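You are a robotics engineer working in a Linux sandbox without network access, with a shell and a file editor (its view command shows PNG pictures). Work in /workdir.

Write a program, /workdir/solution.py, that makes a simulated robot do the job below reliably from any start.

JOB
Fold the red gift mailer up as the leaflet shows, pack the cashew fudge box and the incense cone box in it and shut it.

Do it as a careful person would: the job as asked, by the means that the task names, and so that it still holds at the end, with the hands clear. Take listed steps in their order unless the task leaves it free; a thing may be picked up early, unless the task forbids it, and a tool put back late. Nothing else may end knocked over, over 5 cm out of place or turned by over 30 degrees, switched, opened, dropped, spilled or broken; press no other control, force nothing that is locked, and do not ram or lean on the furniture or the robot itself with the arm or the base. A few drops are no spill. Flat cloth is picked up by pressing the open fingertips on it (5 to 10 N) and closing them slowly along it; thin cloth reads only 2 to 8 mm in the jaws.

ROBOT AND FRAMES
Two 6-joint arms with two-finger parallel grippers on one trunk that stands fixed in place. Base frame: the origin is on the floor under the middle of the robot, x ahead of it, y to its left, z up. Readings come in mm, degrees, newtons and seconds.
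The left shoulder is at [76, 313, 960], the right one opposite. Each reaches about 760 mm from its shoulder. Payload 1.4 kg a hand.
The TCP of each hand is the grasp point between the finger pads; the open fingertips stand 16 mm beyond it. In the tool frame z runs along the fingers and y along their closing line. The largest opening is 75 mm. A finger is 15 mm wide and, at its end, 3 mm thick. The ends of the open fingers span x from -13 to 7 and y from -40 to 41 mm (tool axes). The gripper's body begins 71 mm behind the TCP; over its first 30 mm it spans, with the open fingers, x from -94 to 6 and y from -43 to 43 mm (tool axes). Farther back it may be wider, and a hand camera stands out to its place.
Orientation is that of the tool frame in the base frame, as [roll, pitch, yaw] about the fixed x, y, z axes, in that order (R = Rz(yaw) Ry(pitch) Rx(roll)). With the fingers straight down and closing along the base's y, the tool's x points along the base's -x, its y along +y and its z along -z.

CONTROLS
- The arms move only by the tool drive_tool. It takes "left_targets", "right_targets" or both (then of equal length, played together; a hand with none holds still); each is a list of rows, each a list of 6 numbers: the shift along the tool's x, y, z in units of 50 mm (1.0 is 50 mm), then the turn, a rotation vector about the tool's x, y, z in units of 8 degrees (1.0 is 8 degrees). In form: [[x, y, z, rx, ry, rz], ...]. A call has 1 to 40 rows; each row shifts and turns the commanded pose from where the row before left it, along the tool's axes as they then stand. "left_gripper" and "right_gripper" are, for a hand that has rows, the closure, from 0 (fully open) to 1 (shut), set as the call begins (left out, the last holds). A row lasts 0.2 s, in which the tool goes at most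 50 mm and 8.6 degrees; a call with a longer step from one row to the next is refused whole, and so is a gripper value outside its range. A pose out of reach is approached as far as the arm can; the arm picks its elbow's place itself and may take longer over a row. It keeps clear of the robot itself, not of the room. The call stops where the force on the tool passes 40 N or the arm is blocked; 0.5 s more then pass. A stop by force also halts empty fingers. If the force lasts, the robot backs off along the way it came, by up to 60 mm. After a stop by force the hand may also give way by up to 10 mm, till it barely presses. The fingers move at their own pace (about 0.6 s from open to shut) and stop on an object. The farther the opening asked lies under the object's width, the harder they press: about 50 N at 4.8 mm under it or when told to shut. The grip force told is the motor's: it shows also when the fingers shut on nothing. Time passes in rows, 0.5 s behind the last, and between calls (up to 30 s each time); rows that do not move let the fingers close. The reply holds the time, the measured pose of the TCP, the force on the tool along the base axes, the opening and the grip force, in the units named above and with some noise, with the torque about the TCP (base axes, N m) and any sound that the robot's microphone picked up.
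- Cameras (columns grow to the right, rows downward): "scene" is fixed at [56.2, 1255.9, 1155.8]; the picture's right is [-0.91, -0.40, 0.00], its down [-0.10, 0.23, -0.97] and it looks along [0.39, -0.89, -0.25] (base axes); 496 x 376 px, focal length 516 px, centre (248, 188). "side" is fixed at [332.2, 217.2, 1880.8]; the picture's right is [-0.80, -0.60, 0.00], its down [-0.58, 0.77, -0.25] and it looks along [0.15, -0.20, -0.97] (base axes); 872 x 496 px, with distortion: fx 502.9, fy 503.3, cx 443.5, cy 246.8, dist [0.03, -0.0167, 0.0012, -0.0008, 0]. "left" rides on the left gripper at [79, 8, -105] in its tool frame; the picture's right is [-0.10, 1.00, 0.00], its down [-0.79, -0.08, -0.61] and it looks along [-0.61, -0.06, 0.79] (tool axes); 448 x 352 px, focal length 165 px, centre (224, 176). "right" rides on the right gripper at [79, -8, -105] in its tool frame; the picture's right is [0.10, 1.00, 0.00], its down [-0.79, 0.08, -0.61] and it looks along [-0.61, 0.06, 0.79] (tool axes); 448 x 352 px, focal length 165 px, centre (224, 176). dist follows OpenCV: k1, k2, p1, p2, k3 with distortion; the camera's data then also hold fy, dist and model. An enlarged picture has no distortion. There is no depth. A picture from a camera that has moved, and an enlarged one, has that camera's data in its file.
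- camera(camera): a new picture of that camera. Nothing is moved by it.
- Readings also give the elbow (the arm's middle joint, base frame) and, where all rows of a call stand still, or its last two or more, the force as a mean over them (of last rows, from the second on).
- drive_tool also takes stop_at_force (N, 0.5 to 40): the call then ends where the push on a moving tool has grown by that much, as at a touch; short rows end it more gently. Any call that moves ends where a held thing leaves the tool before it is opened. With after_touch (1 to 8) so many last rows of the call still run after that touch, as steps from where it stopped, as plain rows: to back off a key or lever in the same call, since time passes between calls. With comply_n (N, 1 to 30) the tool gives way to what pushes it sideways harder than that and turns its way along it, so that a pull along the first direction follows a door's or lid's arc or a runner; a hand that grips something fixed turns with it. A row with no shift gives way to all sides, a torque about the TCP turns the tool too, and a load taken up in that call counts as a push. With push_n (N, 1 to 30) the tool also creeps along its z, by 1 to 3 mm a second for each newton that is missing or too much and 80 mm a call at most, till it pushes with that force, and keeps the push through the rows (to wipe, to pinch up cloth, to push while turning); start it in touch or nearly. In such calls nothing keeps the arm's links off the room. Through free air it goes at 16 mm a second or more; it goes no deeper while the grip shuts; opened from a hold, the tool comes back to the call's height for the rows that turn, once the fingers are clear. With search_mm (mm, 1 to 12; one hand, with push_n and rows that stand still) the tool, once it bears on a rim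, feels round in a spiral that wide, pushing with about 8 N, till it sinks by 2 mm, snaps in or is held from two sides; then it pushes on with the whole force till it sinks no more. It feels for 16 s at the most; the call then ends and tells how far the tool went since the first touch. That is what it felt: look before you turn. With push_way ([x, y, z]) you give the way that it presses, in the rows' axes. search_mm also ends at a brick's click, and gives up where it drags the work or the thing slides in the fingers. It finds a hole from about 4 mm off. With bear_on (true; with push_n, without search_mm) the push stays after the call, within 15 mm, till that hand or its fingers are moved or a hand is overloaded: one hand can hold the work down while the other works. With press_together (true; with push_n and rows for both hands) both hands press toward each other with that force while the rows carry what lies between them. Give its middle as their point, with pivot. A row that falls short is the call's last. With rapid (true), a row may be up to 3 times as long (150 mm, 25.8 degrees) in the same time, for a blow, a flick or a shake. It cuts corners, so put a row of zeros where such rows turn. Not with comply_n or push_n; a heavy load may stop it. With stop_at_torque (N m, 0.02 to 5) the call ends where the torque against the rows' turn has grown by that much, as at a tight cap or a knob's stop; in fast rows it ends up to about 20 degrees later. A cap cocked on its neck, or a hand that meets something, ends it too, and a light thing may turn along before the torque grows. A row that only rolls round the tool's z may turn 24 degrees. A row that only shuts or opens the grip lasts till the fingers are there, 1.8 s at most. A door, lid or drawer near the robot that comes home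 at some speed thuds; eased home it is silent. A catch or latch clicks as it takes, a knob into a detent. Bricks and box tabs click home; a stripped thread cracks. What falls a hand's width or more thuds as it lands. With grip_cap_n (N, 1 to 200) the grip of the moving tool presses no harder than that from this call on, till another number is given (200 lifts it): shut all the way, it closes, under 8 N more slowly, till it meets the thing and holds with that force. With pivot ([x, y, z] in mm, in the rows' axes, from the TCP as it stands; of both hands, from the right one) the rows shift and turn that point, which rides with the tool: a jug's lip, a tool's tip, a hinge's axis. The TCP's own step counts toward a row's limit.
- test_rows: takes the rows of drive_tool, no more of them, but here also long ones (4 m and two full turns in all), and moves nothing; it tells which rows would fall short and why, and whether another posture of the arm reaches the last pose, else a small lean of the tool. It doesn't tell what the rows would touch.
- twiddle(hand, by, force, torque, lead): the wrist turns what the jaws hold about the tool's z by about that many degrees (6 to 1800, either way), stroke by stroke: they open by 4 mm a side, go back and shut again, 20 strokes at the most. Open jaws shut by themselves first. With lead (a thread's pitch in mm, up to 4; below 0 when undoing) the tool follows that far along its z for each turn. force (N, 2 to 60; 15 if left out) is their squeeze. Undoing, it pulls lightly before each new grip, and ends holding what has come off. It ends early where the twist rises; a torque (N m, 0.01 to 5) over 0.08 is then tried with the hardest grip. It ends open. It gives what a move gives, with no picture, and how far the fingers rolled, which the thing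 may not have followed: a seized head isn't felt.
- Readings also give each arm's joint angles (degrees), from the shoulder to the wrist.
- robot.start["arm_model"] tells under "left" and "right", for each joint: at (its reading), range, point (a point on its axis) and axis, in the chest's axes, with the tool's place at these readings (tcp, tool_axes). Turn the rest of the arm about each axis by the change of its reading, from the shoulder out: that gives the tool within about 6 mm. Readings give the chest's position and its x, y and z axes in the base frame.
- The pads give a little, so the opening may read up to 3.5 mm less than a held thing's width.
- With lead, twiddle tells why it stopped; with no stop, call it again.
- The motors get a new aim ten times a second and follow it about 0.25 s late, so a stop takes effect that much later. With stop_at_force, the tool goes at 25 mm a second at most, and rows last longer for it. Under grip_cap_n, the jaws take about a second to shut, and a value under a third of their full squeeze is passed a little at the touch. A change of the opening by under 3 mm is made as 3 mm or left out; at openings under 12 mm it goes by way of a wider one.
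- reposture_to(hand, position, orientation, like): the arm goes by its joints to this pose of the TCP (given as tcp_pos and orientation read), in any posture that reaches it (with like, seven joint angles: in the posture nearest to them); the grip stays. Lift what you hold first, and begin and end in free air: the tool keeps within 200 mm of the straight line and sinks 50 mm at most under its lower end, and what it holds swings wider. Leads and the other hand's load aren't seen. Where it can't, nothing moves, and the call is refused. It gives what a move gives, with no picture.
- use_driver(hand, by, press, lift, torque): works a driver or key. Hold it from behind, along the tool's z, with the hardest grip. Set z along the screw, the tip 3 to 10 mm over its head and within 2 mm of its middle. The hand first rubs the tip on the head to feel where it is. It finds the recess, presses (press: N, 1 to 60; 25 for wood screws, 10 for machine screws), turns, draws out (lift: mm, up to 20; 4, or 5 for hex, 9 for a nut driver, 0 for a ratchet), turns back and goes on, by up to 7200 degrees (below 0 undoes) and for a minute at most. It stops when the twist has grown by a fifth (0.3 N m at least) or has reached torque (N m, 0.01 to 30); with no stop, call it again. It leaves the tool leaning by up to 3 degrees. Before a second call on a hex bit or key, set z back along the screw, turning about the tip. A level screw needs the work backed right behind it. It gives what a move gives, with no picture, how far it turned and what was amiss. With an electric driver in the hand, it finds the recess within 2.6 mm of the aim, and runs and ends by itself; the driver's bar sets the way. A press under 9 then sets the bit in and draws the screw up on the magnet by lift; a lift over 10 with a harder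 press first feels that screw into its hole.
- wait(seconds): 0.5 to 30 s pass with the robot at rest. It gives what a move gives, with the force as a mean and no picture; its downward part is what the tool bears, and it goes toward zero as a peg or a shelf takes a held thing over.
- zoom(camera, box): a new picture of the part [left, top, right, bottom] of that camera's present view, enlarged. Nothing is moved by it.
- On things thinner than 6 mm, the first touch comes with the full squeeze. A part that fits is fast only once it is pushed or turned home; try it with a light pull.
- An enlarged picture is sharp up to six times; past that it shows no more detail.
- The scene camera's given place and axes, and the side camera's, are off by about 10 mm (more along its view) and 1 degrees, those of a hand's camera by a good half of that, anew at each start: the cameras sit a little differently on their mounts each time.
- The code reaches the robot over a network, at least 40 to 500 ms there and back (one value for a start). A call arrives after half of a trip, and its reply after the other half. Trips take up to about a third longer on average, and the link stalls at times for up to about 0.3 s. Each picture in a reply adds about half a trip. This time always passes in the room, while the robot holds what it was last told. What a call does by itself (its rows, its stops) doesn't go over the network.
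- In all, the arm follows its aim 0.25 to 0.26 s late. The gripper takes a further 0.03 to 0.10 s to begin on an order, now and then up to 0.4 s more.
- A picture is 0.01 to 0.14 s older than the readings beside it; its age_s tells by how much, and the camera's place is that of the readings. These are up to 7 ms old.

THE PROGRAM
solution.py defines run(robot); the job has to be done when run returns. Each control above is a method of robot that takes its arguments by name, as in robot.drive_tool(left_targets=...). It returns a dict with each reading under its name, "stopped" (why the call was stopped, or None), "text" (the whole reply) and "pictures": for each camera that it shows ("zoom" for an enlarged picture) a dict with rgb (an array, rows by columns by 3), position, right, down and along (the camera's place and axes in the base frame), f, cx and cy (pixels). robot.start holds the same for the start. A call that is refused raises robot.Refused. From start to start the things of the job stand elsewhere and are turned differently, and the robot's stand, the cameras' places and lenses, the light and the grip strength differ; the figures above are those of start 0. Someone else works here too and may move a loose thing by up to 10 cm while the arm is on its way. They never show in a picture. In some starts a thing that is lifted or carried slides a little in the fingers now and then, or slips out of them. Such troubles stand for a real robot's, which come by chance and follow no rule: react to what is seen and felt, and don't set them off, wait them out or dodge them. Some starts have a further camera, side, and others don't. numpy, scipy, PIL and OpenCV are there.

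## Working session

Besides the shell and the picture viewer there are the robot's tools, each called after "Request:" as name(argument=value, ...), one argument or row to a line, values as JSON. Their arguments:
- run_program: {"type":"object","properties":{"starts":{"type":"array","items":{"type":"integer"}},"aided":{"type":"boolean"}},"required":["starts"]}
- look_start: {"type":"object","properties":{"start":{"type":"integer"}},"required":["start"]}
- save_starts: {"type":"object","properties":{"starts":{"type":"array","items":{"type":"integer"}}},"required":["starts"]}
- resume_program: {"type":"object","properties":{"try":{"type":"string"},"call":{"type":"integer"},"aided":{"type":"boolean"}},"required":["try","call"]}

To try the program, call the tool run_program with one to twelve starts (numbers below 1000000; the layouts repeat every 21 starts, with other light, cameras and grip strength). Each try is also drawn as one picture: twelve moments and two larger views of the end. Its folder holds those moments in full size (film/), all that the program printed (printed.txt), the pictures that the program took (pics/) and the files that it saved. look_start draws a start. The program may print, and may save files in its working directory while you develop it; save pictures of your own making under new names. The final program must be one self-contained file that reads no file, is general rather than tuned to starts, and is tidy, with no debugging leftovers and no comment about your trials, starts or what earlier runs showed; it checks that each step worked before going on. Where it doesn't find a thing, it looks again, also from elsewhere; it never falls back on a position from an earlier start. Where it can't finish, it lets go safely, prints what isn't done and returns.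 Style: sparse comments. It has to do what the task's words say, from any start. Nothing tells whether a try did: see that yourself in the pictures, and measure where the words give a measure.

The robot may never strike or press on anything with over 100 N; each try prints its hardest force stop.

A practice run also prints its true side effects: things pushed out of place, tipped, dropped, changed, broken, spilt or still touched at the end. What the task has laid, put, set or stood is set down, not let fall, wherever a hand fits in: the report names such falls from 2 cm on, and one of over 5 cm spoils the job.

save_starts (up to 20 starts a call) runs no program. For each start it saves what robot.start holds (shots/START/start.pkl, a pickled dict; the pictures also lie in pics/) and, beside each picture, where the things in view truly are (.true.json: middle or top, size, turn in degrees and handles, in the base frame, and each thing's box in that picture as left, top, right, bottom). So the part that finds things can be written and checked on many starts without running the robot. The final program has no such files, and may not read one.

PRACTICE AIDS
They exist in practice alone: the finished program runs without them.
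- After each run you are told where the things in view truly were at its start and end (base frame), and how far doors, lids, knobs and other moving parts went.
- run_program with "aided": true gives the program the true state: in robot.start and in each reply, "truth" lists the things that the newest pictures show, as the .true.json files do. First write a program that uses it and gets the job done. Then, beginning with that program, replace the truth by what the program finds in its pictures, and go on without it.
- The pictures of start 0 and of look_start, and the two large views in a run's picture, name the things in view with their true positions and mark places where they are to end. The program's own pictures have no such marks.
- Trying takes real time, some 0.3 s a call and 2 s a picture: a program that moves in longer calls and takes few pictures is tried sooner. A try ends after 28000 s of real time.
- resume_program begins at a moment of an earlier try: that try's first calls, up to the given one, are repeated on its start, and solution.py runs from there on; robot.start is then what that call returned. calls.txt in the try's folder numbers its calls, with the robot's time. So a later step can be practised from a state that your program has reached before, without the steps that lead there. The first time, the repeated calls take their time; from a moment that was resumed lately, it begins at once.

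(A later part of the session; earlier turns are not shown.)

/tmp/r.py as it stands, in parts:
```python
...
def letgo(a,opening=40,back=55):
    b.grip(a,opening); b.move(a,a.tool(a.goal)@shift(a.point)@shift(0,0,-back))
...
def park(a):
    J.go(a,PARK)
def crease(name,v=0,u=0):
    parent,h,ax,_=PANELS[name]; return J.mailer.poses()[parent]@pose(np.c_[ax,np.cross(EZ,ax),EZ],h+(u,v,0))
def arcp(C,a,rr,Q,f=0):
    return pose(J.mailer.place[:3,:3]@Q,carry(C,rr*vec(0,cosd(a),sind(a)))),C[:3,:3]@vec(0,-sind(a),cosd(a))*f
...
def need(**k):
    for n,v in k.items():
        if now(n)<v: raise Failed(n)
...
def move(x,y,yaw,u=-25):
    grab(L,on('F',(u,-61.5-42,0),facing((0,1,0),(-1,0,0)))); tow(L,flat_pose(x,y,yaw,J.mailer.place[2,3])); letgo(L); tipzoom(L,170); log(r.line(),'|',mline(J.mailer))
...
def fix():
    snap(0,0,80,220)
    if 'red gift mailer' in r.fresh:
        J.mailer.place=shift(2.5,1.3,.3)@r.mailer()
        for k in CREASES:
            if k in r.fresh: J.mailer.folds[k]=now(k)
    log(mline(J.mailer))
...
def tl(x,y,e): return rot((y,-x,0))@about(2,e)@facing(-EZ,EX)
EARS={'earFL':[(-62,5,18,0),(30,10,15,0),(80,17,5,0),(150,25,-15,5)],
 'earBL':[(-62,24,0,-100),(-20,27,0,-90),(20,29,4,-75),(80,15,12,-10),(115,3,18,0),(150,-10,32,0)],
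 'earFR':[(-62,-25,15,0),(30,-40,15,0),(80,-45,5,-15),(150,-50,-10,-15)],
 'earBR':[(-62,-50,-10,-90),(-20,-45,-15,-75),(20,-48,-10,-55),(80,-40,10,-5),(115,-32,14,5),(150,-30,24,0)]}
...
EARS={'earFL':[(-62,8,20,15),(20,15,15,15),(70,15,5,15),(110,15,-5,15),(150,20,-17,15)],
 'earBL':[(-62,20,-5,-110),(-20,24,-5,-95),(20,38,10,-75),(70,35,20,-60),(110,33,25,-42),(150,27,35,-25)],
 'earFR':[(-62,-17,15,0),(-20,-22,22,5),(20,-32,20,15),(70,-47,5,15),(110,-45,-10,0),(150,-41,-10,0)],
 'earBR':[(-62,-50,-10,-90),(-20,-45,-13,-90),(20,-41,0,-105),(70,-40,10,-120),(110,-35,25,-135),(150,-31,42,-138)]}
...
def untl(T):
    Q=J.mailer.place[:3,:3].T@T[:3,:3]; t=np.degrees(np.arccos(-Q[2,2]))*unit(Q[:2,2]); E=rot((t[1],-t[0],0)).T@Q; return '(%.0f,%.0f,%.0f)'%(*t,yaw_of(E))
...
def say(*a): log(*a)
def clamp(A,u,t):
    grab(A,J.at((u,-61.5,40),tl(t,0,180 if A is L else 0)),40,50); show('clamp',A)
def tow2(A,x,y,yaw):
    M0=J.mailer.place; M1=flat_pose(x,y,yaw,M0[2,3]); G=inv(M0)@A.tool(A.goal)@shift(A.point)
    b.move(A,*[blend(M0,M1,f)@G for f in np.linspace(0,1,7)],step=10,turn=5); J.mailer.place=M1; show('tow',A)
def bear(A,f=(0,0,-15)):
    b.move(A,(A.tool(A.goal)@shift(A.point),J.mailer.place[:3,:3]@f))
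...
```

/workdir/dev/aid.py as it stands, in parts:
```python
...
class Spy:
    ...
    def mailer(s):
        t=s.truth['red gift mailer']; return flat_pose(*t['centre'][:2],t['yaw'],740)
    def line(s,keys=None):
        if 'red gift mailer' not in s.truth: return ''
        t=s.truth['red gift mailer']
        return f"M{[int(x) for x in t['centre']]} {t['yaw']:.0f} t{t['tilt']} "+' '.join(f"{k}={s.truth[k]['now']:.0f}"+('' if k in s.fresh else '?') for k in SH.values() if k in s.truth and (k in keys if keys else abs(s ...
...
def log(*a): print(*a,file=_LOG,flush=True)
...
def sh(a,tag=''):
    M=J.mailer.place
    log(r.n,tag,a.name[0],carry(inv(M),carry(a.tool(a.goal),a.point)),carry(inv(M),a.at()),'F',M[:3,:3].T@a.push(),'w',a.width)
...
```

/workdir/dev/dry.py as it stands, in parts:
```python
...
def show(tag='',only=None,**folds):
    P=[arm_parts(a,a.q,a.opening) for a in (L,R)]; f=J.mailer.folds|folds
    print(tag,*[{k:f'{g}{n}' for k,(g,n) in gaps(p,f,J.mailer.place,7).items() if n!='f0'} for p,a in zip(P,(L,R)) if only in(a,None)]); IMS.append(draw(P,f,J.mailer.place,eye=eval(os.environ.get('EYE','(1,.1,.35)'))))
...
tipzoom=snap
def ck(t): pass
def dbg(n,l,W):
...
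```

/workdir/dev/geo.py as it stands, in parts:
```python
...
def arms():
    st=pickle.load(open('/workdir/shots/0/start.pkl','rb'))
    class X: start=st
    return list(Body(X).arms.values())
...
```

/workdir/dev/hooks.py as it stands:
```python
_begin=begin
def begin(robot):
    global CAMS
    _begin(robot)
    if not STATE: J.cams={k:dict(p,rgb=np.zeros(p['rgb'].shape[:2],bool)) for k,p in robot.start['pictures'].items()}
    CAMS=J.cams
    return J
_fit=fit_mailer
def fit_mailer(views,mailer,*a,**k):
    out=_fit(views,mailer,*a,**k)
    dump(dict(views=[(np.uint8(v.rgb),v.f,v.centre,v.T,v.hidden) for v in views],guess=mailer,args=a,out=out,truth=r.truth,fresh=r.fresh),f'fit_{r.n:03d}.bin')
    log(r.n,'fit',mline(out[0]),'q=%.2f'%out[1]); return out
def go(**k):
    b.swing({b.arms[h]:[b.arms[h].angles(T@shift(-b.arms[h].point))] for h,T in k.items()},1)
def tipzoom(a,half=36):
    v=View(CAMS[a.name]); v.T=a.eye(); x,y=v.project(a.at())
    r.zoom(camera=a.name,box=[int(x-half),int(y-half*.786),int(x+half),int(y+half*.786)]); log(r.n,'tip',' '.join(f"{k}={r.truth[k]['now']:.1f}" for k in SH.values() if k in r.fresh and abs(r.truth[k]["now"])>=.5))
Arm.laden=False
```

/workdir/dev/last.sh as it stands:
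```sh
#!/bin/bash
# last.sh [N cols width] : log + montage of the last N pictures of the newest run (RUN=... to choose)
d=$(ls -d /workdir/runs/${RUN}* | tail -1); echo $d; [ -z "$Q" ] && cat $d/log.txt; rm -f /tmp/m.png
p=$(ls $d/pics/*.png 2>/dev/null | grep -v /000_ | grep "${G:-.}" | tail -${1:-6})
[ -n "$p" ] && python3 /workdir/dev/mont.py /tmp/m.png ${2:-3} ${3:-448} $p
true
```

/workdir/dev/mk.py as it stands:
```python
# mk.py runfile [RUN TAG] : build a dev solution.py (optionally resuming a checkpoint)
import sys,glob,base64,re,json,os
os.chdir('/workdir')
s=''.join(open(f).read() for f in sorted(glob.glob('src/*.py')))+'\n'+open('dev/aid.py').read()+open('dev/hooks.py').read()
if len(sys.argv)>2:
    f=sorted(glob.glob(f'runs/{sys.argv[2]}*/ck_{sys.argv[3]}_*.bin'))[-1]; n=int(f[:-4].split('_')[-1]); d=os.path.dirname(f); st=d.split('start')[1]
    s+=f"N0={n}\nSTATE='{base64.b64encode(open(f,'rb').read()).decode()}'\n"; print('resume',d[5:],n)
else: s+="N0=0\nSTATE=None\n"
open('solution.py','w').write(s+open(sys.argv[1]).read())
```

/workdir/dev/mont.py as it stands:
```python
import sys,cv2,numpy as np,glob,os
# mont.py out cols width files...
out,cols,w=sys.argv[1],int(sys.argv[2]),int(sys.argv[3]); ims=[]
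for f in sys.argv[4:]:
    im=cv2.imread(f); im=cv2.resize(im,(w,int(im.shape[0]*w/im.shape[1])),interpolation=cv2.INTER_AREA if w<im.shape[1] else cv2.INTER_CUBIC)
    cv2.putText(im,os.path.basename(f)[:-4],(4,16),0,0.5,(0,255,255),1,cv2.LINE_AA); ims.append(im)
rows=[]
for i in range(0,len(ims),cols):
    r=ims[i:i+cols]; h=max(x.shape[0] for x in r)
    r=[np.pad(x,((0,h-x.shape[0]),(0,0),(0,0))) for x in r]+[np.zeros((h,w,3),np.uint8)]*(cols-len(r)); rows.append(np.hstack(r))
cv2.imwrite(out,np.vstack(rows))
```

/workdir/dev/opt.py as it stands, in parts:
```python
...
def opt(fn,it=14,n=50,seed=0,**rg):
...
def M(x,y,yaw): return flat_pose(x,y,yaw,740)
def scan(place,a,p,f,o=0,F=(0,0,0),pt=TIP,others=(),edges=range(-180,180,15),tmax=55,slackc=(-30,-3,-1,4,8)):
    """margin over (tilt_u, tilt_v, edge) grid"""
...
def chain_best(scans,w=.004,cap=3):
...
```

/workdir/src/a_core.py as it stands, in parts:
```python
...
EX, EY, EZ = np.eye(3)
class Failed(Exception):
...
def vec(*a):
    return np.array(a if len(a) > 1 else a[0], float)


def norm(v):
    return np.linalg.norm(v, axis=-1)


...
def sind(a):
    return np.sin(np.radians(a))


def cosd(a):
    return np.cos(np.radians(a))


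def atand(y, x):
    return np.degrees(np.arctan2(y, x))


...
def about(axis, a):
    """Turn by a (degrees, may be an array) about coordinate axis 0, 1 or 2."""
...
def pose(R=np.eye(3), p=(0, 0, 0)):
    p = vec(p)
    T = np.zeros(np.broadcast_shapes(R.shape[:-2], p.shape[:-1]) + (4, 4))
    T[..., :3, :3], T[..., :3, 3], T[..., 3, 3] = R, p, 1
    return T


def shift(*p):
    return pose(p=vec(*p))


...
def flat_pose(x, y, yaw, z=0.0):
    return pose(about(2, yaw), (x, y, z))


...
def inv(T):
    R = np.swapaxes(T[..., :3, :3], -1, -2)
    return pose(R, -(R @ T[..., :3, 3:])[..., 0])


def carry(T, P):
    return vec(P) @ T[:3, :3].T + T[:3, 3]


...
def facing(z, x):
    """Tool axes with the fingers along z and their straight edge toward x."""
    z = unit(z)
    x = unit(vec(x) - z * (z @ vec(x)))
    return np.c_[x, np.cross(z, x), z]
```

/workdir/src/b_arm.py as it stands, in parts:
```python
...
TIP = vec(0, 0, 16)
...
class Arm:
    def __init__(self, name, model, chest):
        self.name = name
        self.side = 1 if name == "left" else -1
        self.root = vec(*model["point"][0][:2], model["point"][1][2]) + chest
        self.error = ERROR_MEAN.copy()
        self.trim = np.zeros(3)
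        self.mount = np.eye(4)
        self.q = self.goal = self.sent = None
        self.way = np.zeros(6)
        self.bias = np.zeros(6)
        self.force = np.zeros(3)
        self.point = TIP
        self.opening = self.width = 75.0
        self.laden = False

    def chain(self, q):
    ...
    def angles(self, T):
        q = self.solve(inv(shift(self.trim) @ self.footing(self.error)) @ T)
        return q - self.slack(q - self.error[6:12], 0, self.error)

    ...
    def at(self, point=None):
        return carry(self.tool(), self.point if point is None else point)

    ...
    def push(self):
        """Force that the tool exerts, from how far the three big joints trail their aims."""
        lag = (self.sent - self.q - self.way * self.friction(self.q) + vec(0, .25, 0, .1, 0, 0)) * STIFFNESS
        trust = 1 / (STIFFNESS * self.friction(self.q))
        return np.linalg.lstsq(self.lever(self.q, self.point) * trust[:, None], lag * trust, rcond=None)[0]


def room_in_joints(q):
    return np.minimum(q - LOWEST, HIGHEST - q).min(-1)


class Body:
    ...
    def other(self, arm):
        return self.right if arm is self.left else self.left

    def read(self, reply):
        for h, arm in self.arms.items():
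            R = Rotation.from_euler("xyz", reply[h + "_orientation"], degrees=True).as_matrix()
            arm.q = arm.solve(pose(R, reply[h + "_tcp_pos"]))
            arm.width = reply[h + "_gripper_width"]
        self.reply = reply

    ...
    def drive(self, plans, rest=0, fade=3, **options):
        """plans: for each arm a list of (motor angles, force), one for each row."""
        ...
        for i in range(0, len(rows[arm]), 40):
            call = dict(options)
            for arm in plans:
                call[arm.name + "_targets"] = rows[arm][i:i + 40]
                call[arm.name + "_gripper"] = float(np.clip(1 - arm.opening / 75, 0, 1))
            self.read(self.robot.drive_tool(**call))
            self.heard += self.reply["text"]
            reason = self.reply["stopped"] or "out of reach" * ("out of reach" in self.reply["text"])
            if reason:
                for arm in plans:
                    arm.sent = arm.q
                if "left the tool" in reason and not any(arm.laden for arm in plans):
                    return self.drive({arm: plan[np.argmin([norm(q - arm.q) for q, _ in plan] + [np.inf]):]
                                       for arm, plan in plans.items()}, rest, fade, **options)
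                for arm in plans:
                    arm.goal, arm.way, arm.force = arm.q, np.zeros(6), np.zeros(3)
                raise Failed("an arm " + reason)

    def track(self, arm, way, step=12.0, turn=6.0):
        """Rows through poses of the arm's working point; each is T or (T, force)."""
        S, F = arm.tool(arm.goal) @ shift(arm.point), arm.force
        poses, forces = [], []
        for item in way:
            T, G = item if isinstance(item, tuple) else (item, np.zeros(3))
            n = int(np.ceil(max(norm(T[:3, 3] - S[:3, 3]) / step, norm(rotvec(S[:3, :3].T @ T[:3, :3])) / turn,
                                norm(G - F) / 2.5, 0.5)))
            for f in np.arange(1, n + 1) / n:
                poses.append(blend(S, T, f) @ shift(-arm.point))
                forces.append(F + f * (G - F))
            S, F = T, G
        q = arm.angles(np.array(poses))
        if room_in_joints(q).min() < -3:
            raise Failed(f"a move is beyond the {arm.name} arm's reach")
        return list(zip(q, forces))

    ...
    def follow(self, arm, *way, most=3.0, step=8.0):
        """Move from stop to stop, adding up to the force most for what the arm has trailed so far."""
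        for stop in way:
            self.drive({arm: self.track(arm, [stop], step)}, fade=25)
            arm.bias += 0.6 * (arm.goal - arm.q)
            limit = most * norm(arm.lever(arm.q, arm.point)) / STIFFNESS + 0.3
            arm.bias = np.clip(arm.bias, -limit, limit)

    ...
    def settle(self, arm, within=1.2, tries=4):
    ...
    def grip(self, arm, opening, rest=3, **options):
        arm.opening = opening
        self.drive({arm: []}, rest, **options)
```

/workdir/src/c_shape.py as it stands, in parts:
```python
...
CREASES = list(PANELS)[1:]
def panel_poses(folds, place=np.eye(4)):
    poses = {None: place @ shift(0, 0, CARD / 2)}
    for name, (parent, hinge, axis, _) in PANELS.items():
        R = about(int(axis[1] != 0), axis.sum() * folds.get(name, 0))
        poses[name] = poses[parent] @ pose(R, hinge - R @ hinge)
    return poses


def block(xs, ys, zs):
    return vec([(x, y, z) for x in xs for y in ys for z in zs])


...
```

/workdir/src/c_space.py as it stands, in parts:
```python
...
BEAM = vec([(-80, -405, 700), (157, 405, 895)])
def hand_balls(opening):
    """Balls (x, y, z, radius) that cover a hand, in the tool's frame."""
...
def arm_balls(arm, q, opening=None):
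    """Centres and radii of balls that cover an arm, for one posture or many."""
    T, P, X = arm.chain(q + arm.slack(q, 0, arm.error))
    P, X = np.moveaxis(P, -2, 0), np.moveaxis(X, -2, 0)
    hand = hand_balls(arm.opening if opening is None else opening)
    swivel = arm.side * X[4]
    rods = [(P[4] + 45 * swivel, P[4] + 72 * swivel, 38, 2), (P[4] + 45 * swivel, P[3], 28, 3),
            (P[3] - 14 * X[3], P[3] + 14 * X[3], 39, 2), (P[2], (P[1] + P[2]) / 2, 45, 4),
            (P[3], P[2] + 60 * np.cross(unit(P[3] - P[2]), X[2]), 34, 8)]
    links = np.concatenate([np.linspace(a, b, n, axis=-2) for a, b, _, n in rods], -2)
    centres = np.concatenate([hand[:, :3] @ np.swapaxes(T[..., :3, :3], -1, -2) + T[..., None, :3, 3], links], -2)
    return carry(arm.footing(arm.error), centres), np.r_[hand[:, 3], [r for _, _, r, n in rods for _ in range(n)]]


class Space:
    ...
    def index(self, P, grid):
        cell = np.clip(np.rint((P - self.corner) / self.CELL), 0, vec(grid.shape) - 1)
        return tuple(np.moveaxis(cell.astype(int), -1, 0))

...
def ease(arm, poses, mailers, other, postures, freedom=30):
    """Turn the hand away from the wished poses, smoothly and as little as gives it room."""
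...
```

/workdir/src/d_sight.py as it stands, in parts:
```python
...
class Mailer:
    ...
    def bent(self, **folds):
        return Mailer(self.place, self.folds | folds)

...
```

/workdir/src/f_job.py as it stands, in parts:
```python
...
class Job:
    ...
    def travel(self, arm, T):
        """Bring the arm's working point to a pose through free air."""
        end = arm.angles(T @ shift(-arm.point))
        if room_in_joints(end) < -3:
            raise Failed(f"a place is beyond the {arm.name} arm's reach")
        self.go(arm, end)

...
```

```bash
cd /workdir; python3 - <<'E'
s=open('src/b_arm.py').read()
s=s.replace("        self.laden = False\n","        self.load = np.zeros((0, 4))\n").replace("any(arm.laden for arm in plans)","any(len(arm.load) for arm in plans)")
open('src/b_arm.py','w').write(s)
s=open('src/c_space.py').read()
s=s.replace("    hand = hand_balls(arm.opening if opening is None else opening)\n","    hand = np.r_[hand_balls(arm.opening if opening is None else opening), arm.load]\n")
open('src/c_space.py','w').write(s)
s=open('dev/hooks.py').read().replace("Arm.laden=False","Arm.load=np.zeros((0,4))")
open('dev/hooks.py','w').write(s)
E
cat >> dev/y1.py <<'E'
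ITEMS={'cashew fudge box':((115,52,18),24,21),'incense cone box':((100,40,17),-26,-9)}
def pack(name):
    size,v,g=ITEMS[name]; r.camera(camera='side'); t=r.truth[name]; I=flat_pose(t['centre'][0]+2.5,t['centre'][1]+1.3,t['yaw'],744.3); A=R; A.point=TIP
    for be,fl in [(be,fl) for be in(24,30,36) for fl in(0,180)]:
        G=pose(tl(-be,0,0),(-4,0,7)); T=I@flat_pose(0,0,fl)@G
        if room_in_joints(A.angles(vec([T,shift(0,0,50)@T])@shift(-TIP))).min()>10: break
    A.opening=75; J.travel(A,shift(0,0,45)@T); b.move(A,T,step=8); b.settle(A); sh(A); b.grip(A,0,7,grip_cap_n=12); log(r.n,'pick',be,A.width,b.reply['right_gripper_force']); tipzoom(A,130)
    A.load=np.c_[carry(shift(TIP)@inv(G),block(np.linspace(-45,45,5),(-14,14),[9])),[15]*10]
    b.move(A,shift(0,0,60)@T); P=lambda dv,z,g:J.at((0,v+dv,3+z+size[1]/2*abs(sind(g))+9*cosd(g)),about(0,g))@shift(0,0,-9)@G
    J.travel(A,P(-12*(g>0),85,g)); tipzoom(A,130); show('above',A); b.move(A,P(-4*(g>0),30,g),P(0,6,g),step=8); b.settle(A); sh(A); b.move(A,(P(0,0,g),-3*EZ),step=3); sh(A); show('in',A); tipzoom(A,130); log(r.truth[name])
    A.load=A.load[:0]; b.grip(A,size[1]+6,4,grip_cap_n=200); b.move(A,P(-2*(g>0),20,g),P(-12*(g>0),85,g),step=8); tipzoom(A,150); log(r.line(['B']),r.truth[name],carry(inv(r.mailer()),r.truth[name]['centre']))
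E
cat dev/y1.py > /tmp/r.py; cat >> /tmp/r.py <<'E'
def run(robot):
    begin(robot); park(L); clamp(R,35,-28); tow2(R,380,175,-120); letgo(R); fix(); ck('P4')
    for n in ITEMS: pack(n); fix(); ck(n[:3])
E
python3 dev/mk.py /tmp/r.py 071 R; sed -i "s/^def ck(t): pass/def ck(t): pass\n_b0=begin\ndef begin(robot):\n    _b0(robot); r.truth|={'cashew fudge box':dict(centre=(391,-28,753),yaw=169),'incense cone box':dict(centre=(376,-120,753),yaw=174),'red gift mailer':dict(centre=(0,0,0),yaw=0,tilt=0)}/" dev/dry.py; python3 dev/dry.py
```

```text
resume 071_start28 307
clamp {'F': '-2f1'}
tow {'F': '-2f1'}
go:956<travel:949<pack:1385<run:1389 room 2 r6 | arms 35 f2 j5 | table 119 f2
above {}
in {}
go:956<travel:949<pack:1382<run:1389 room 2 r6 | arms 28 f2 j5 | table 92 f2
above {}
in {}
dry ok
```

Request:
resume_program(
  try="071_start28",
  call=307,
  aided=true,
)

```text
start 28: the program ran to its end; ended at 724 s after 54 calls; force stops 0; side effects: none; picture: runs/072_start28/film.png
truly, at the start (base frame, mm): red gift mailer middle [498.0, 224.0, 741.0], turned -60.0 degrees; cashew fudge box middle [391.0, -28.0, 753.0], turned 169.0 degrees; red gift mailer inside top [502.0, 226.0, 743.0], turned -60.0 degrees; incense cone box middle [376.0, -120.0, 752.0], turned 174.0 degrees; red gift mailer left front ear middle [355.0, 288.0, 741.0], turned to -0.0 degrees (shut 90.0, open 0.0); red gift mailer front wall middle [418.0, 177.0, 741.0], turned to 0.0 degrees (shut 90.0, open 0.0); red gift mailer left outer wall middle [431.0, 341.0, 741.0], turned to 0.0 degrees (shut 90.0, open 0.0); red gift mailer left wall top middle [413.0, 371.0, 741.0], turned to 0.0 degrees (shut 90.0, open 0.0); red gift mailer left inner wall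 middle [396.0, 400.0, 741.0], turned to 0.0 degrees (shut 90.0, open 0.0); red gift mailer left back ear middle [514.0, 380.0, 741.0], turned to 0.0 degrees (shut 90.0, open 0.0); red gift mailer right front ear middle [483.0, 67.0, 741.0], turned to -0.0 degrees (shut 90.0, open 0.0); red gift mailer back wall middle [579.0, 270.0, 741.0], turned to -0.0 degrees (shut 90.0, open 0.0); red gift mailer right outer wall middle [566.0, 107.0, 741.0], turned to 0.0 degrees (shut 90.0, open 0.0); red gift mailer right wall top middle [583.0, 77.0, 741.0], turned to 0.0 degrees (shut 90.0, open 0.0); gold gift tray middle [384.0, -72.0, 746.0], turned 171.0 degrees; red gift mailer left lid wing middle [601.0, 416.0, 741.0], turned to 0.0 degrees (shut 90.0, open 0.0)
truly, at the end (base frame, mm): red gift mailer middle [374.0, 177.0, 741.0], turned -122.0 degrees; cashew fudge box middle [399.0, 161.0, 752.0], turned -119.0 degrees; red gift mailer inside top [378.0, 175.0, 743.0], turned -122.0 degrees; incense cone box middle [350.0, 192.0, 751.0], turned -121.0 degrees; red gift mailer front wall middle [322.0, 210.0, 773.0], turned to 89.2 degrees (shut 90.0, open 0.0); red gift mailer lid middle [427.0, 145.0, 864.0], turned to 0.2 degrees (shut 90.0, open 0.0); red gift mailer right wall top middle [321.0, 92.0, 805.0], turned to 80.4 degrees (shut 90.0, open 0.0); red gift mailer left wall top middle [427.0, 262.0, 805.0], turned to 80.8 degrees (shut 90.0, open 0.0); red gift mailer back wall middle [427.0, 145.0, 773.0], turned to 89.6 degrees (shut 90.0, open 0.0); red gift mailer right inner wall middle [323.0, 95.0, 775.0], turned to 98.8 degrees (shut 90.0, open 0.0); red gift mailer left inner wall middle [425.0, 259.0, 775.0], turned to 98.5 degrees (shut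 90.0, open 0.0); red gift mailer left front ear middle [398.0, 280.0, 772.0], turned to 89.5 degrees (shut 90.0, open 0.0); red gift mailer right outer wall middle [320.0, 89.0, 773.0], turned to 89.6 degrees (shut 90.0, open 0.0); red gift mailer left outer wall middle [429.0, 265.0, 773.0], turned to 89.6 degrees (shut 90.0, open 0.0); red gift mailer tuck flap middle [427.0, 145.0, 952.0], turned to 1.2 degrees (shut 90.0, open 0.0); red gift mailer right back ear middle [351.0, 74.0, 772.0], turned to 89.6 degrees (shut 90.0, open 0.0)
truly, parts that move: red gift mailer left front ear turns from 90 (shut) to 0 (open) degrees: -0 at the start, -0 to 90.2 on the way, 89.5 at the end; red gift mailer front wall turns from 90 (shut) to 0 (open) degrees: 0 at the start, 0 to 90 on the way, 89.2 at the end; red gift mailer left outer wall turns from 90 (shut) to 0 (open) degrees: 0 at the start, 0 to 90.4 on the way, 89.6 at the end; red gift mailer left wall top turns from 90 (shut) to 0 (open) degrees: 0 at the start, 0 to 99.1 on the way, 80.8 at the end; red gift mailer left inner wall turns from 90 (shut) to 0 (open) degrees: 0 at the start, 0 to 109.6 on the way, 98.5 at the end; red gift mailer left back ear turns from 90 (shut) to 0 (open) degrees: 0 at the start, 0 to 94.2 on the way, 89.5 at the end; red gift mailer right front ear turns from 90 (shut) to 0 (open) degrees: -0 at the start, -0 to 90 on the way, 89.5 at the end; red gift mailer back wall turns from 90 (shut) to 0 (open) degrees: -0 at the start, -0 to 89.6 on the way, 89.6 at the end
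```

```bash
cd /workdir; G=zoom dev/last.sh 10 4 300 | grep -v ' tip \| snap ' | cut -c1-250
```

```text
/workdir/runs/072_start28
311 grab 2.2
[381.5 175.3 740.3] -119.0 F=90 B=90 earFL=90 earBL=90 outerL=90 topL=81 innerL=98 earFR=90 earBR=90 outerR=90 topR=80 innerR=99
== ck P4 315 22s
322  r [169.6 112.2  11. ] [170.7 112.3  10.4] F [-0.1 -0.   0.2] w 75.1
323 pick 24 50.7 10.1
331  r [-4.  24.7 24.8] [-4.5 25.1 25.8] F [-0.1  0.2  0.3] w 50.7
332  r [-4.  24.7 18.8] [ 0.9 24.7 17. ] F [-0.2  0.2 -2.3] w 50.7
{'name': 'cashew fudge box', 'centre': [397.0, 162.0, 760.0], 'size': [115.0, 52.0, 18.0], 'yaw': -118.0, 'tilt': 20, 'foot_top_z': [743.0, 777.0]}
M[376, 177, 741] -121 t0 B=90 {'name': 'cashew fudge box', 'centre': [400.0, 161.0, 752.0], 'size': [115.0, 52.0, 18.0], 'yaw': -118.0, 'tilt': 0, 'foot_top_z': [743.0, 761.0]} [ 1.4 28.8 12. ]
[378.5 178.3 740.3] -121.0 F=90 B=90 earFL=90 earBL=90 outerL=90 topL=81 innerL=98 earFR=90 earBR=90 outerR=90 topR=80 innerR=99
== ck cas 337 80s
344  r [252.9 156.6  11. ] [252.2 157.5  11.3] F [ 0.4 -0.5  1.4] w 74.7
345 pick 24 38.9 11.8
355  r [ -4.  -26.3  19. ] [ -4.  -26.4  17. ] F [0.9 0.2 1.4] w 38.9
356  r [ -4.  -26.3  13. ] [ -2.8 -27.6  13.9] F [ 0.8  0.3 -1.3] w 39.2
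{'name': 'incense cone box', 'centre': [352.0, 191.0, 754.0], 'size': [100.0, 40.0, 17.0], 'yaw': -121.0, 'tilt': 7, 'foot_top_z': [743.0, 765.0]}
M[374, 177, 741] -122 t0 B=90 {'name': 'incense cone box', 'centre': [350.0, 192.0, 751.0], 'size': [100.0, 40.0, 17.0], 'yaw': -121.0, 'tilt': 0, 'foot_top_z': [743.0, 760.0]} [ -0.  -28.3  11. ]
[376.5 178.3 740.3] -122.0 F=89 B=90 earFL=90 earBL=90 outerL=90 topL=81 innerL=98 earFR=90 earBR=90 outerR=90 topR=80 innerR=99
== ck inc 361 136s
```

View /tmp/m.png

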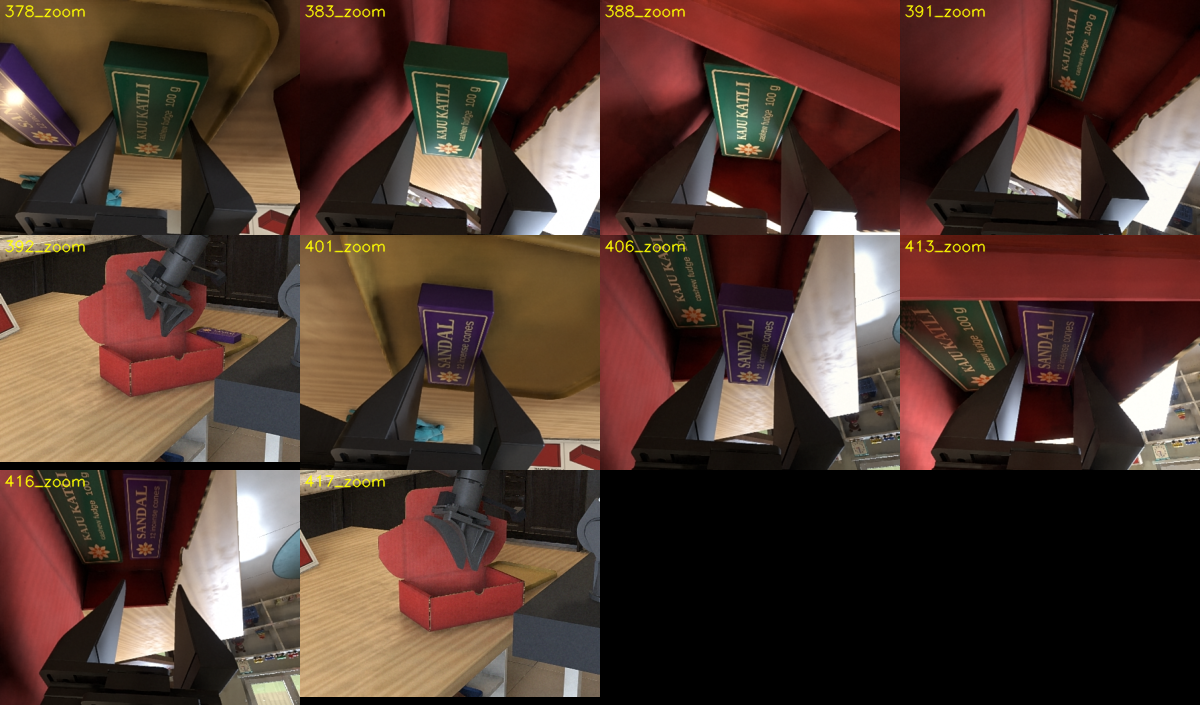

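```bash
cd /workdir
cat > /tmp/s.py <<'E'
exec(open('/workdir/dev/opt.py').read())
f={k:90 for k in CREASES}|dict(lid=0,tuck=0,wingL=0,wingR=0)
for pl in((380,175,-120),(390,190,-105)):
  place=M(*pl); print(pl)
  for A,O,n,s,cl in((R,L,'wingR',1,((-55,-61.5,40),tl(20,0,0))),(L,R,'wingL',-1,((55,-61.5,40),tl(-28,0,0)))):
    q=O.angles(place@pose(cl[1],cl[0])@shift(-TIP)); o=[arm_balls(O,q,3)]
    print(n,'clamp room %d'%room_in_joints(q),chain_best([scan(place,A,(s*(92+38*cosd(a)),61.5-38*sind(a),114),f|{n:max(a+8,0)},others=o,tmax=60) for a in(-30,0,40,80,120,145,168)]))
  g=f|dict(wingL=92,wingR=92)
  for A,s in((R,1),(L,-1)):
    for al in(30,50,70,85):
      for e in(1,-1):
        row=[]
        for lid,t in((0,0),(0,35),(0,70),(0,105),(20,100),(45,70),(45,95),(60,110)):
            T=panel_poses(g|dict(lid=lid,tuck=t),place)['tuck']@pose(facing((-s*sind(al),-cosd(al),0),(e*s*cosd(al),-e*sind(al),0)),(s*58,244+26,0))
            q=A.angles(T@shift(-TIP)); P,r=arm_balls(A,q,3); row.append('%4d/%-4d'%(room_in_joints(q),min((norm(P-np.clip(P,*BEAM))-r).min(),(P[:,2]-r).min()-760)))
        if int(row[0][:4])>0 and int(row[2][:4])>0: print(A.name[0],al,e,*row)
E
python3 /tmp/s.py
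```

```text
(380, 175, -120)
wingR clamp room 37 (-25,-40,75):6 (-30,-50,75):3 (-30,-35,90):3 (-25,-15,90):3 (-25,5,90):3 (-25,10,90):3 (-25,15,90):3
wingL clamp room 60 (-5,0,-75):3 (5,45,-15):-1 (35,15,0):2 (25,15,0):4 (20,15,15):4 (20,20,15):4 (25,30,15):3
r 30 1   32/123    48/129    20/79    -21/-22   -43/-45   -48/-62   -58/-133  -65/-100
r 50 1   71/143    61/134    37/67    -12/-33   -29/-39   -27/-39   -42/-90   -61/-156
r 70 1   47/127    40/125    20/45    -10/-23   -21/-39   -20/-39   -32/-39   -57/-87 
r 85 1   26/89     20/80      6/31     -8/-4    -14/-26   -16/-39   -26/-39   -56/-29 
(390, 190, -105)
wingR clamp room 44 (-35,-30,30):10 (-40,-35,30):2 (-45,-30,45):3 (-40,-15,60):3 (-30,0,75):4 (-30,10,75):3 (-35,15,75):2
wingL clamp room 58 (0,0,-60):1 (5,45,-15):-1 (30,5,0):3 (20,5,0):3 (20,10,15):3 (20,20,30):4 (25,25,30):3
r 50 1   53/131    64/141    37/76    -10/0     -27/-18   -27/-39   -39/-83   -47/-155
r 70 1   50/127    48/129    21/65     -8/22    -21/0     -23/-39   -32/-28   -49/-88 
r 85 1   34/89     25/98     11/71     -2/52    -11/24    -17/-14   -24/4     -54/-29 
```

```bash
cd /workdir; cat > /tmp/s.py <<'E'
exec(open('/workdir/dev/opt.py').read())
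f={k:90 for k in CREASES}|dict(lid=0,tuck=0,wingL=0,wingR=0)
for pl in((420,200,-92),(420,190,-75),(420,180,-55)):
  place=M(*pl); print(pl)
  for A,O,n,s,cl in((R,L,'wingR',1,((-55,-61.5,40),tl(20,0,180))),(L,R,'wingL',-1,((55,-61.5,40),tl(-28,0,0)))):
    q=O.angles(place@pose(cl[1],cl[0])@shift(-TIP)); o=[arm_balls(O,q,3)]
    print(n,'clamp room %d'%room_in_joints(q),chain_best([scan(place,A,(s*(92+38*cosd(a)),61.5-38*sind(a),114),f|{n:max(a+8,0)},others=o,tmax=60) for a in(-30,0,40,80,120,145,168)]))
  g=f|dict(wingL=92,wingR=92)
  for A,s in((R,1),(L,-1)):
    for al in(0,30,50,70,85):
      for e in(1,-1):
        row=[]
        for lid,t in((0,0),(0,35),(0,70),(0,105),(20,100),(45,70),(45,95),(60,110)):
            T=panel_poses(g|dict(lid=lid,tuck=t),place)['tuck']@pose(facing((-s*sind(al),-cosd(al),0),(e*s*cosd(al),-e*sind(al),0)),(s*58,244+26,0))
            q=A.angles(T@shift(-TIP)); P,r=arm_balls(A,q,3); row.append('%4d/%-4d'%(room_in_joints(q),min((norm(P-np.clip(P,*BEAM))-r).min(),(P[:,2]-r).min()-760)))
        if int(row[0][:4])>0 and int(row[3][:4])>0: print(A.name[0],al,e,*row)
E
python3 /tmp/s.py
```

```text
(420, 200, -92)
wingR clamp room 26 (-35,-5,-150):5 (-45,-15,-150):3 (-30,-5,-150):4 (-20,5,-150):3 (-20,20,-135):5 (-25,30,-135):3 (-35,45,-150):2
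wingL clamp room 46 (55,10,30):1 (35,40,30):-2 (40,15,30):3 (30,10,15):5 (25,10,15):4 (30,15,15):4 (35,25,15):4
r 85 1   28/89     34/98     20/117     7/90     -3/57    -11/37    -22/6     -51/-29 
(420, 190, -75)
wingR clamp room 36 (-55,15,-135):2 (-45,30,-135):-2 (-40,15,-135):3 (-30,15,-135):5 (-25,20,-135):6 (-25,25,-150):4 (-30,35,-165):3
wingL clamp room 42 (15,-5,-75):6 (20,-10,-75):2 (25,-5,-60):3 (25,5,-45):4 (20,15,-30):4 (25,25,-15):6 (25,35,-15):4
r 85 1    9/89     13/98     16/106    12/88      0/57     -6/37    -17/6     -42/-37 
(420, 180, -55)
wingR clamp room 32 (-15,55,165):-5 (-15,50,-180):-1 (-50,30,-180):2 (-40,25,-180):6 (-40,25,-180):8 (-45,25,-180):6 (-45,30,-180):4
wingL clamp room 22 (20,-15,-30):6 (20,-20,-30):3 (20,-10,-30):3 (20,0,-30):3 (20,15,-30):4 (25,25,-30):4 (30,45,-30):1
```

```bash
cd /workdir; cat >> dev/y1.py <<'E'
EARS['wingL']=[(-30,20,-8,-75),(0,25,-10,-75),(40,28,-5,-60),(80,28,5,-45),(120,25,18,-30),(145,25,28,-15),(170,25,35,-15)]
EARS['wingR']=[(-30,-40,-10,-150),(0,-45,-15,-150),(40,-35,-5,-150),(80,-28,5,-150),(120,-25,20,-140),(145,-25,30,-135),(170,-30,40,-145)]
def wing(A,name,top=165):
    A.opening=0; A.point=TIP; K=vec(EARS[name]); an=np.r_[-30,-30,np.arange(0,top+1,15.)]; O=b.other(A); C=crease(name,124.6+50)
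    W=[arcp(crease(name,124.6+50+40*(i==0)),a,38,tl(*[np.interp(a,K[:,0],k) for k in K.T[1:]]),np.interp(a,(0,30,60),(0,4,3))) for i,a in enumerate(an)]
    Ts=ease(A,[T for T,_ in W],[J.mailer.bent(**{name:max(a+8,0)}) for a in an],O,[O.goal]); W=list(zip(Ts,[F for _,F in W])); say(name,*[untl(T) for T in Ts[::2]],untl(Ts[-1]))
    J.travel(A,Ts[0])
    for a,w in zip(an[1:],W[1:]):
        b.follow(A,w,most=5); p=carry(inv(C),A.at())
        if a in(15,30,45,75,120,165): r.zoom(camera=A.name,box=[74,100,374,336]); show(a,A,**{name:a+8})
        log(a,'%.0f/%.0f/%.0f:%.1f'%(atand(p[2],p[1]),norm(p[1:]),p[0],norm(A.push())),r.line([name,'lid','B']) if r.fresh else '')
    b.move(A,(Ts[-1],2*W[-1][1]),rest=1); r.zoom(camera=A.name,box=[74,100,374,336]); log(r.line([name,'lid','B']))
    back=[T for a,T in zip(an,Ts) if a>45][::-1]
    b.move(A,*back,back[-1]@shift(0,0,-40),step=12); J.mailer.folds[name]=90; r.zoom(camera=A.name,box=[74,100,374,336]); log(r.line([name,'lid','B'])); need(**{name:80})
E
cat dev/y1.py > /tmp/r.py; cat >> /tmp/r.py <<'E'
def run(robot):
    begin(robot); clamp(R,55,-28); tow2(R,415,195,-80); bear(R); ck('P5'); wing(L,'wingL'); ck('wingL')
    bear(R,(0,0,0)); letgo(R); fix(); J.travel(R,J.at((200,20,160),tl(-40,0,-120))); clamp(L,-55,15); tow2(L,415,200,-92); bear(L); ck('P6'); wing(R,'wingR'); ck('wingR')
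E
python3 dev/mk.py /tmp/r.py 072 inc; python3 dev/dry.py
```

```text
resume 072_start28 361
clamp {'F': '-2f1'}
tow {'F': '-2f1'}
wingL (21,1,-74) (28,-6,-74) (27,-6,-64) (28,-0,-52) (27,8,-41) (25,18,-30) (25,29,-15) (25,34,-15)
15.0 {}
30.0 {}
45.0 {}
75.0 {}
120.0 {}
165.0 {}
clamp {'F': '-2f1'}
tow {'F': '-2f1'}
wingR (-40,-8,-150) (-46,-16,-150) (-37,-7,-150) (-32,0,-150) (-27,9,-148) (-27,22,-141) (-30,35,-139) (-36,45,-147)
15.0 {}
30.0 {}
45.0 {}
75.0 {}
120.0 {}
165.0 {}
dry ok
```

Request:
resume_program(
  try="072_start28",
  call=361,
  aided=true,
)

```text
start 28: the program crashed; ended at 765 s after 29 calls; force stops 0; side effects: gift box front is still touched; picture: runs/073_start28/film.png
truly, at the start (base frame, mm): red gift mailer middle [498.0, 224.0, 741.0], turned -60.0 degrees; cashew fudge box middle [391.0, -28.0, 753.0], turned 169.0 degrees; red gift mailer inside top [502.0, 226.0, 743.0], turned -60.0 degrees; incense cone box middle [376.0, -120.0, 752.0], turned 174.0 degrees; red gift mailer left front ear middle [355.0, 288.0, 741.0], turned to -0.0 degrees (shut 90.0, open 0.0); red gift mailer front wall middle [418.0, 177.0, 741.0], turned to 0.0 degrees (shut 90.0, open 0.0); red gift mailer left outer wall middle [431.0, 341.0, 741.0], turned to 0.0 degrees (shut 90.0, open 0.0); red gift mailer left wall top middle [413.0, 371.0, 741.0], turned to 0.0 degrees (shut 90.0, open 0.0); red gift mailer left inner wall middle [396.0, 400.0, 741.0], turned to 0.0 degrees (shut 90.0, open 0.0); red gift mailer left back ear middle [514.0, 380.0, 741.0], turned to 0.0 degrees (shut 90.0, open 0.0); red gift mailer right front ear middle [483.0, 67.0, 741.0], turned to -0.0 degrees (shut 90.0, open 0.0); red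 gift mailer back wall middle [579.0, 270.0, 741.0], turned to -0.0 degrees (shut 90.0, open 0.0); red gift mailer right outer wall middle [566.0, 107.0, 741.0], turned to 0.0 degrees (shut 90.0, open 0.0); red gift mailer right wall top middle [583.0, 77.0, 741.0], turned to 0.0 degrees (shut 90.0, open 0.0); gold gift tray middle [384.0, -72.0, 746.0], turned 171.0 degrees; red gift mailer left lid wing middle [601.0, 416.0, 741.0], turned to 0.0 degrees (shut 90.0, open 0.0)
truly, at the end (base frame, mm): red gift mailer middle [418.0, 183.0, 741.0], turned -82.0 degrees; cashew fudge box middle [447.0, 185.0, 752.0], turned -79.0 degrees; red gift mailer inside top [422.0, 183.0, 743.0], turned -82.0 degrees; incense cone box middle [389.0, 179.0, 751.0], turned -81.0 degrees; red gift mailer right front ear middle [399.0, 79.0, 771.0], turned to 89.6 degrees (shut 90.0, open 0.0); red gift mailer front wall middle [358.0, 174.0, 773.0], turned to 91.2 degrees (shut 90.0, open 0.0); red gift mailer right inner wall middle [432.0, 87.0, 775.0], turned to 98.7 degrees (shut 90.0, open 0.0); red gift mailer right wall top middle [432.0, 84.0, 805.0], turned to 80.6 degrees (shut 90.0, open 0.0); red gift mailer right outer wall middle [433.0, 80.0, 773.0], turned to 89.6 degrees (shut 90.0, open 0.0); red gift mailer left lid wing middle [445.0, 298.0, 865.0], turned to 38.5 degrees (shut 90.0, open 0.0); red gift mailer back wall middle [478.0, 191.0, 773.0], turned to 91.1 degrees (shut 90.0, open 0.0); red gift mailer tuck flap middle [472.0, 191.0, 952.0], turned to -1.4 degrees (shut 90.0, open 0.0); red gift mailer left wall top middle [404.0, 282.0, 805.0], turned to 80.9 degrees (shut 90.0, open 0.0); red gift mailer right lid wing middle [491.0, 77.0, 865.0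], turned to 1.3 degrees (shut 90.0, open 0.0); red gift mailer lid middle [475.0, 191.0, 864.0], turned to 1.5 degrees (shut 90.0, open 0.0); red gift mailer left inner wall middle [404.0, 278.0, 775.0], turned to 98.3 degrees (shut 90.0, open 0.0)
truly, parts that move: red gift mailer left front ear turns from 90 (shut) to 0 (open) degrees: -0 at the start, -0 to -0 on the way, -0 at the end; red gift mailer front wall turns from 90 (shut) to 0 (open) degrees: 0 at the start, 0 to 91.2 on the way, 91.2 at the end; red gift mailer left outer wall turns from 90 (shut) to 0 (open) degrees: 0 at the start, 0 to 89.6 on the way, 89.6 at the end; red gift mailer left wall top turns from 90 (shut) to 0 (open) degrees: 0 at the start, 0 to 80.9 on the way, 80.9 at the end; red gift mailer left inner wall turns from 90 (shut) to 0 (open) degrees: 0 at the start, 0 to 98.5 on the way, 98.3 at the end; red gift mailer left back ear turns from 90 (shut) to 0 (open) degrees: 0 at the start, 0 to 0 on the way, 0 at the end; red gift mailer right front ear turns from 90 (shut) to 0 (open) degrees: -0 at the start, -0 to 89.6 on the way, 89.6 at the end; red gift mailer back wall turns from 90 (shut) to 0 (open) degrees: -0 at the start, -0 to 91.2 on the way, 91.1 at the end
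Traceback (most recent call last):
  File "solution.py", line 1402, in run
    begin(robot); clamp(R,55,-28); tow2(R,415,195,-80); bear(R); ck('P5'); wing(L,'wingL'); ck('wingL')
                                                                           ~~~~^^^^^^^^^^^
  File "solution.py", line 1400, in wing
    b.move(A,*back,back[-1]@shift(0,0,-40),step=12); J.mailer.folds[name]=90; r.zoom(camera=A.name,box=[74,100,374,336]); log(r.line([name,'lid','B'])); need(**{name:80})
                                                                                                                                                         ~~~~^^^^^^^^^^^^^
  File "solution.py", line 1139, in need
    if now(n)<v: raise Failed(n)
                 ^^^^^^^^^^^^^^^
<run_path>.Failed: wingL
```

```bash
cd /workdir; G=zoom dev/last.sh 8 4 300 | grep -v ' tip \| snap ' | cut -c1-150
```

```text
/workdir/runs/073_start28
364 grab 2.2
== ck P5 366 30s
wingL (21,1,-74) (28,-6,-74) (27,-6,-64) (28,-0,-52) (27,8,-41) (25,18,-30) (25,29,-15) (25,34,-15)
-30.0 -54/49/41:8.4 M[417, 193, 741] -81 t0 B=90 lid=-0 wingL=1
0.0 -20/38/31:7.7 M[417, 193, 742] -81 t0 B=90 lid=-0 wingL=1
15.0 -3/34/19:6.4 M[417, 193, 742] -81 t0 B=91 lid=4 wingL=5
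30.0 18/31/20:6.0 M[416, 193, 742] -81 t0 B=91 lid=9 wingL=10
45.0 23/30/20:6.4 M[415, 193, 742] -80 t0 B=91 lid=9 wingL=11
60.0 28/24/21:6.4 M[415, 193, 742] -80 t0 B=91 lid=9 wingL=10
75.0 41/20/23:8.2 M[414, 193, 742] -80 t0 B=91 lid=10 wingL=14
90.0 58/15/24:9.6 M[414, 193, 742] -80 t0 B=91 lid=10 wingL=23
105.0 84/9/24:10.1 M[414, 193, 742] -80 t0 B=91 lid=10 wingL=36
120.0 117/5/25:12.9 M[416, 191, 742] -81 t0 B=91 lid=10 wingL=48
135.0 -165/9/26:14.4 M[419, 188, 742] -83 t0 B=91 lid=10 wingL=60
150.0 -150/19/27:13.3 M[423, 182, 742] -85 t0 B=91 lid=9 wingL=69
165.0 -145/26/27:12.8 M[426, 180, 742] -86 t0 B=91 lid=9 wingL=72
M[426, 179, 742] -86 t0 B=91 lid=7 wingL=73
M[418, 183, 741] -82 t0 B=91 lid=2 wingL=38
```

View /tmp/m.png

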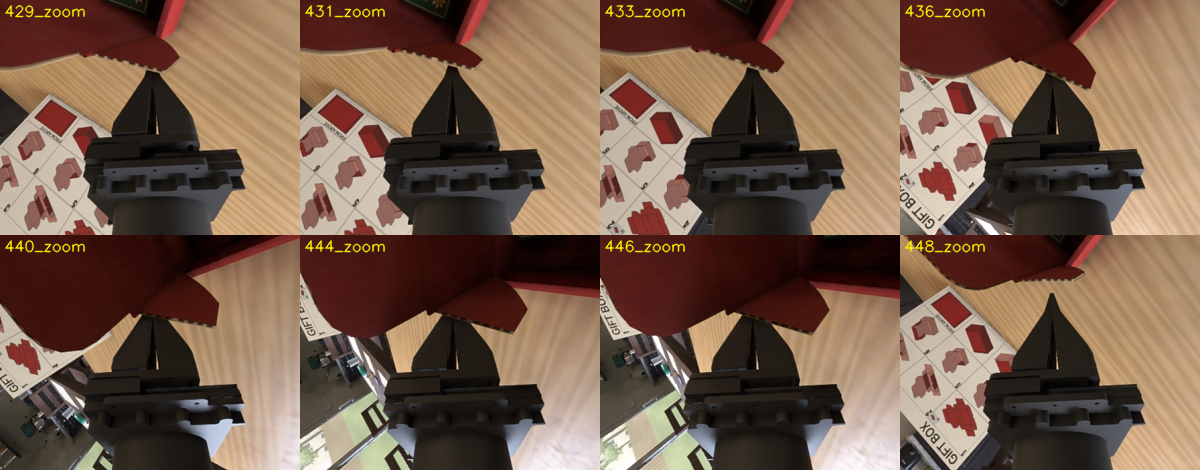

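```bash
cd /workdir
python3 - <<'E'
s=open('src/b_arm.py').read()
old=s[s.index('            if reason:\n'):s.index('    def track(')]
new='''            if reason:
                left = {}
                for arm in self.arms.values():
                    arm.sent, plan = arm.q, plans.get(arm, [])
                    left[arm] = plan[np.argmin([norm(q - arm.q) for q, _ in plan] + [np.inf]):]
                if "left the tool" in reason and not any(len(arm.load) for arm in left):
                    return self.drive(left, rest, fade, **options)
                for arm in left:
                    arm.goal, arm.way, arm.force = arm.q, np.zeros(6), np.zeros(3)
                raise Failed("an arm " + reason)

'''
open('src/b_arm.py','w').write(s.replace(old,new))
E
sed -i "s/begin(robot); clamp(R,55,-28); tow2(R,415,195,-80); bear(R); ck('P5');/begin(robot); log(L.sent-L.q); b.reposture(L,PARK);/" /tmp/r.py; python3 dev/mk.py /tmp/r.py 073 P5
```

```text
resume 073_start28 366
```

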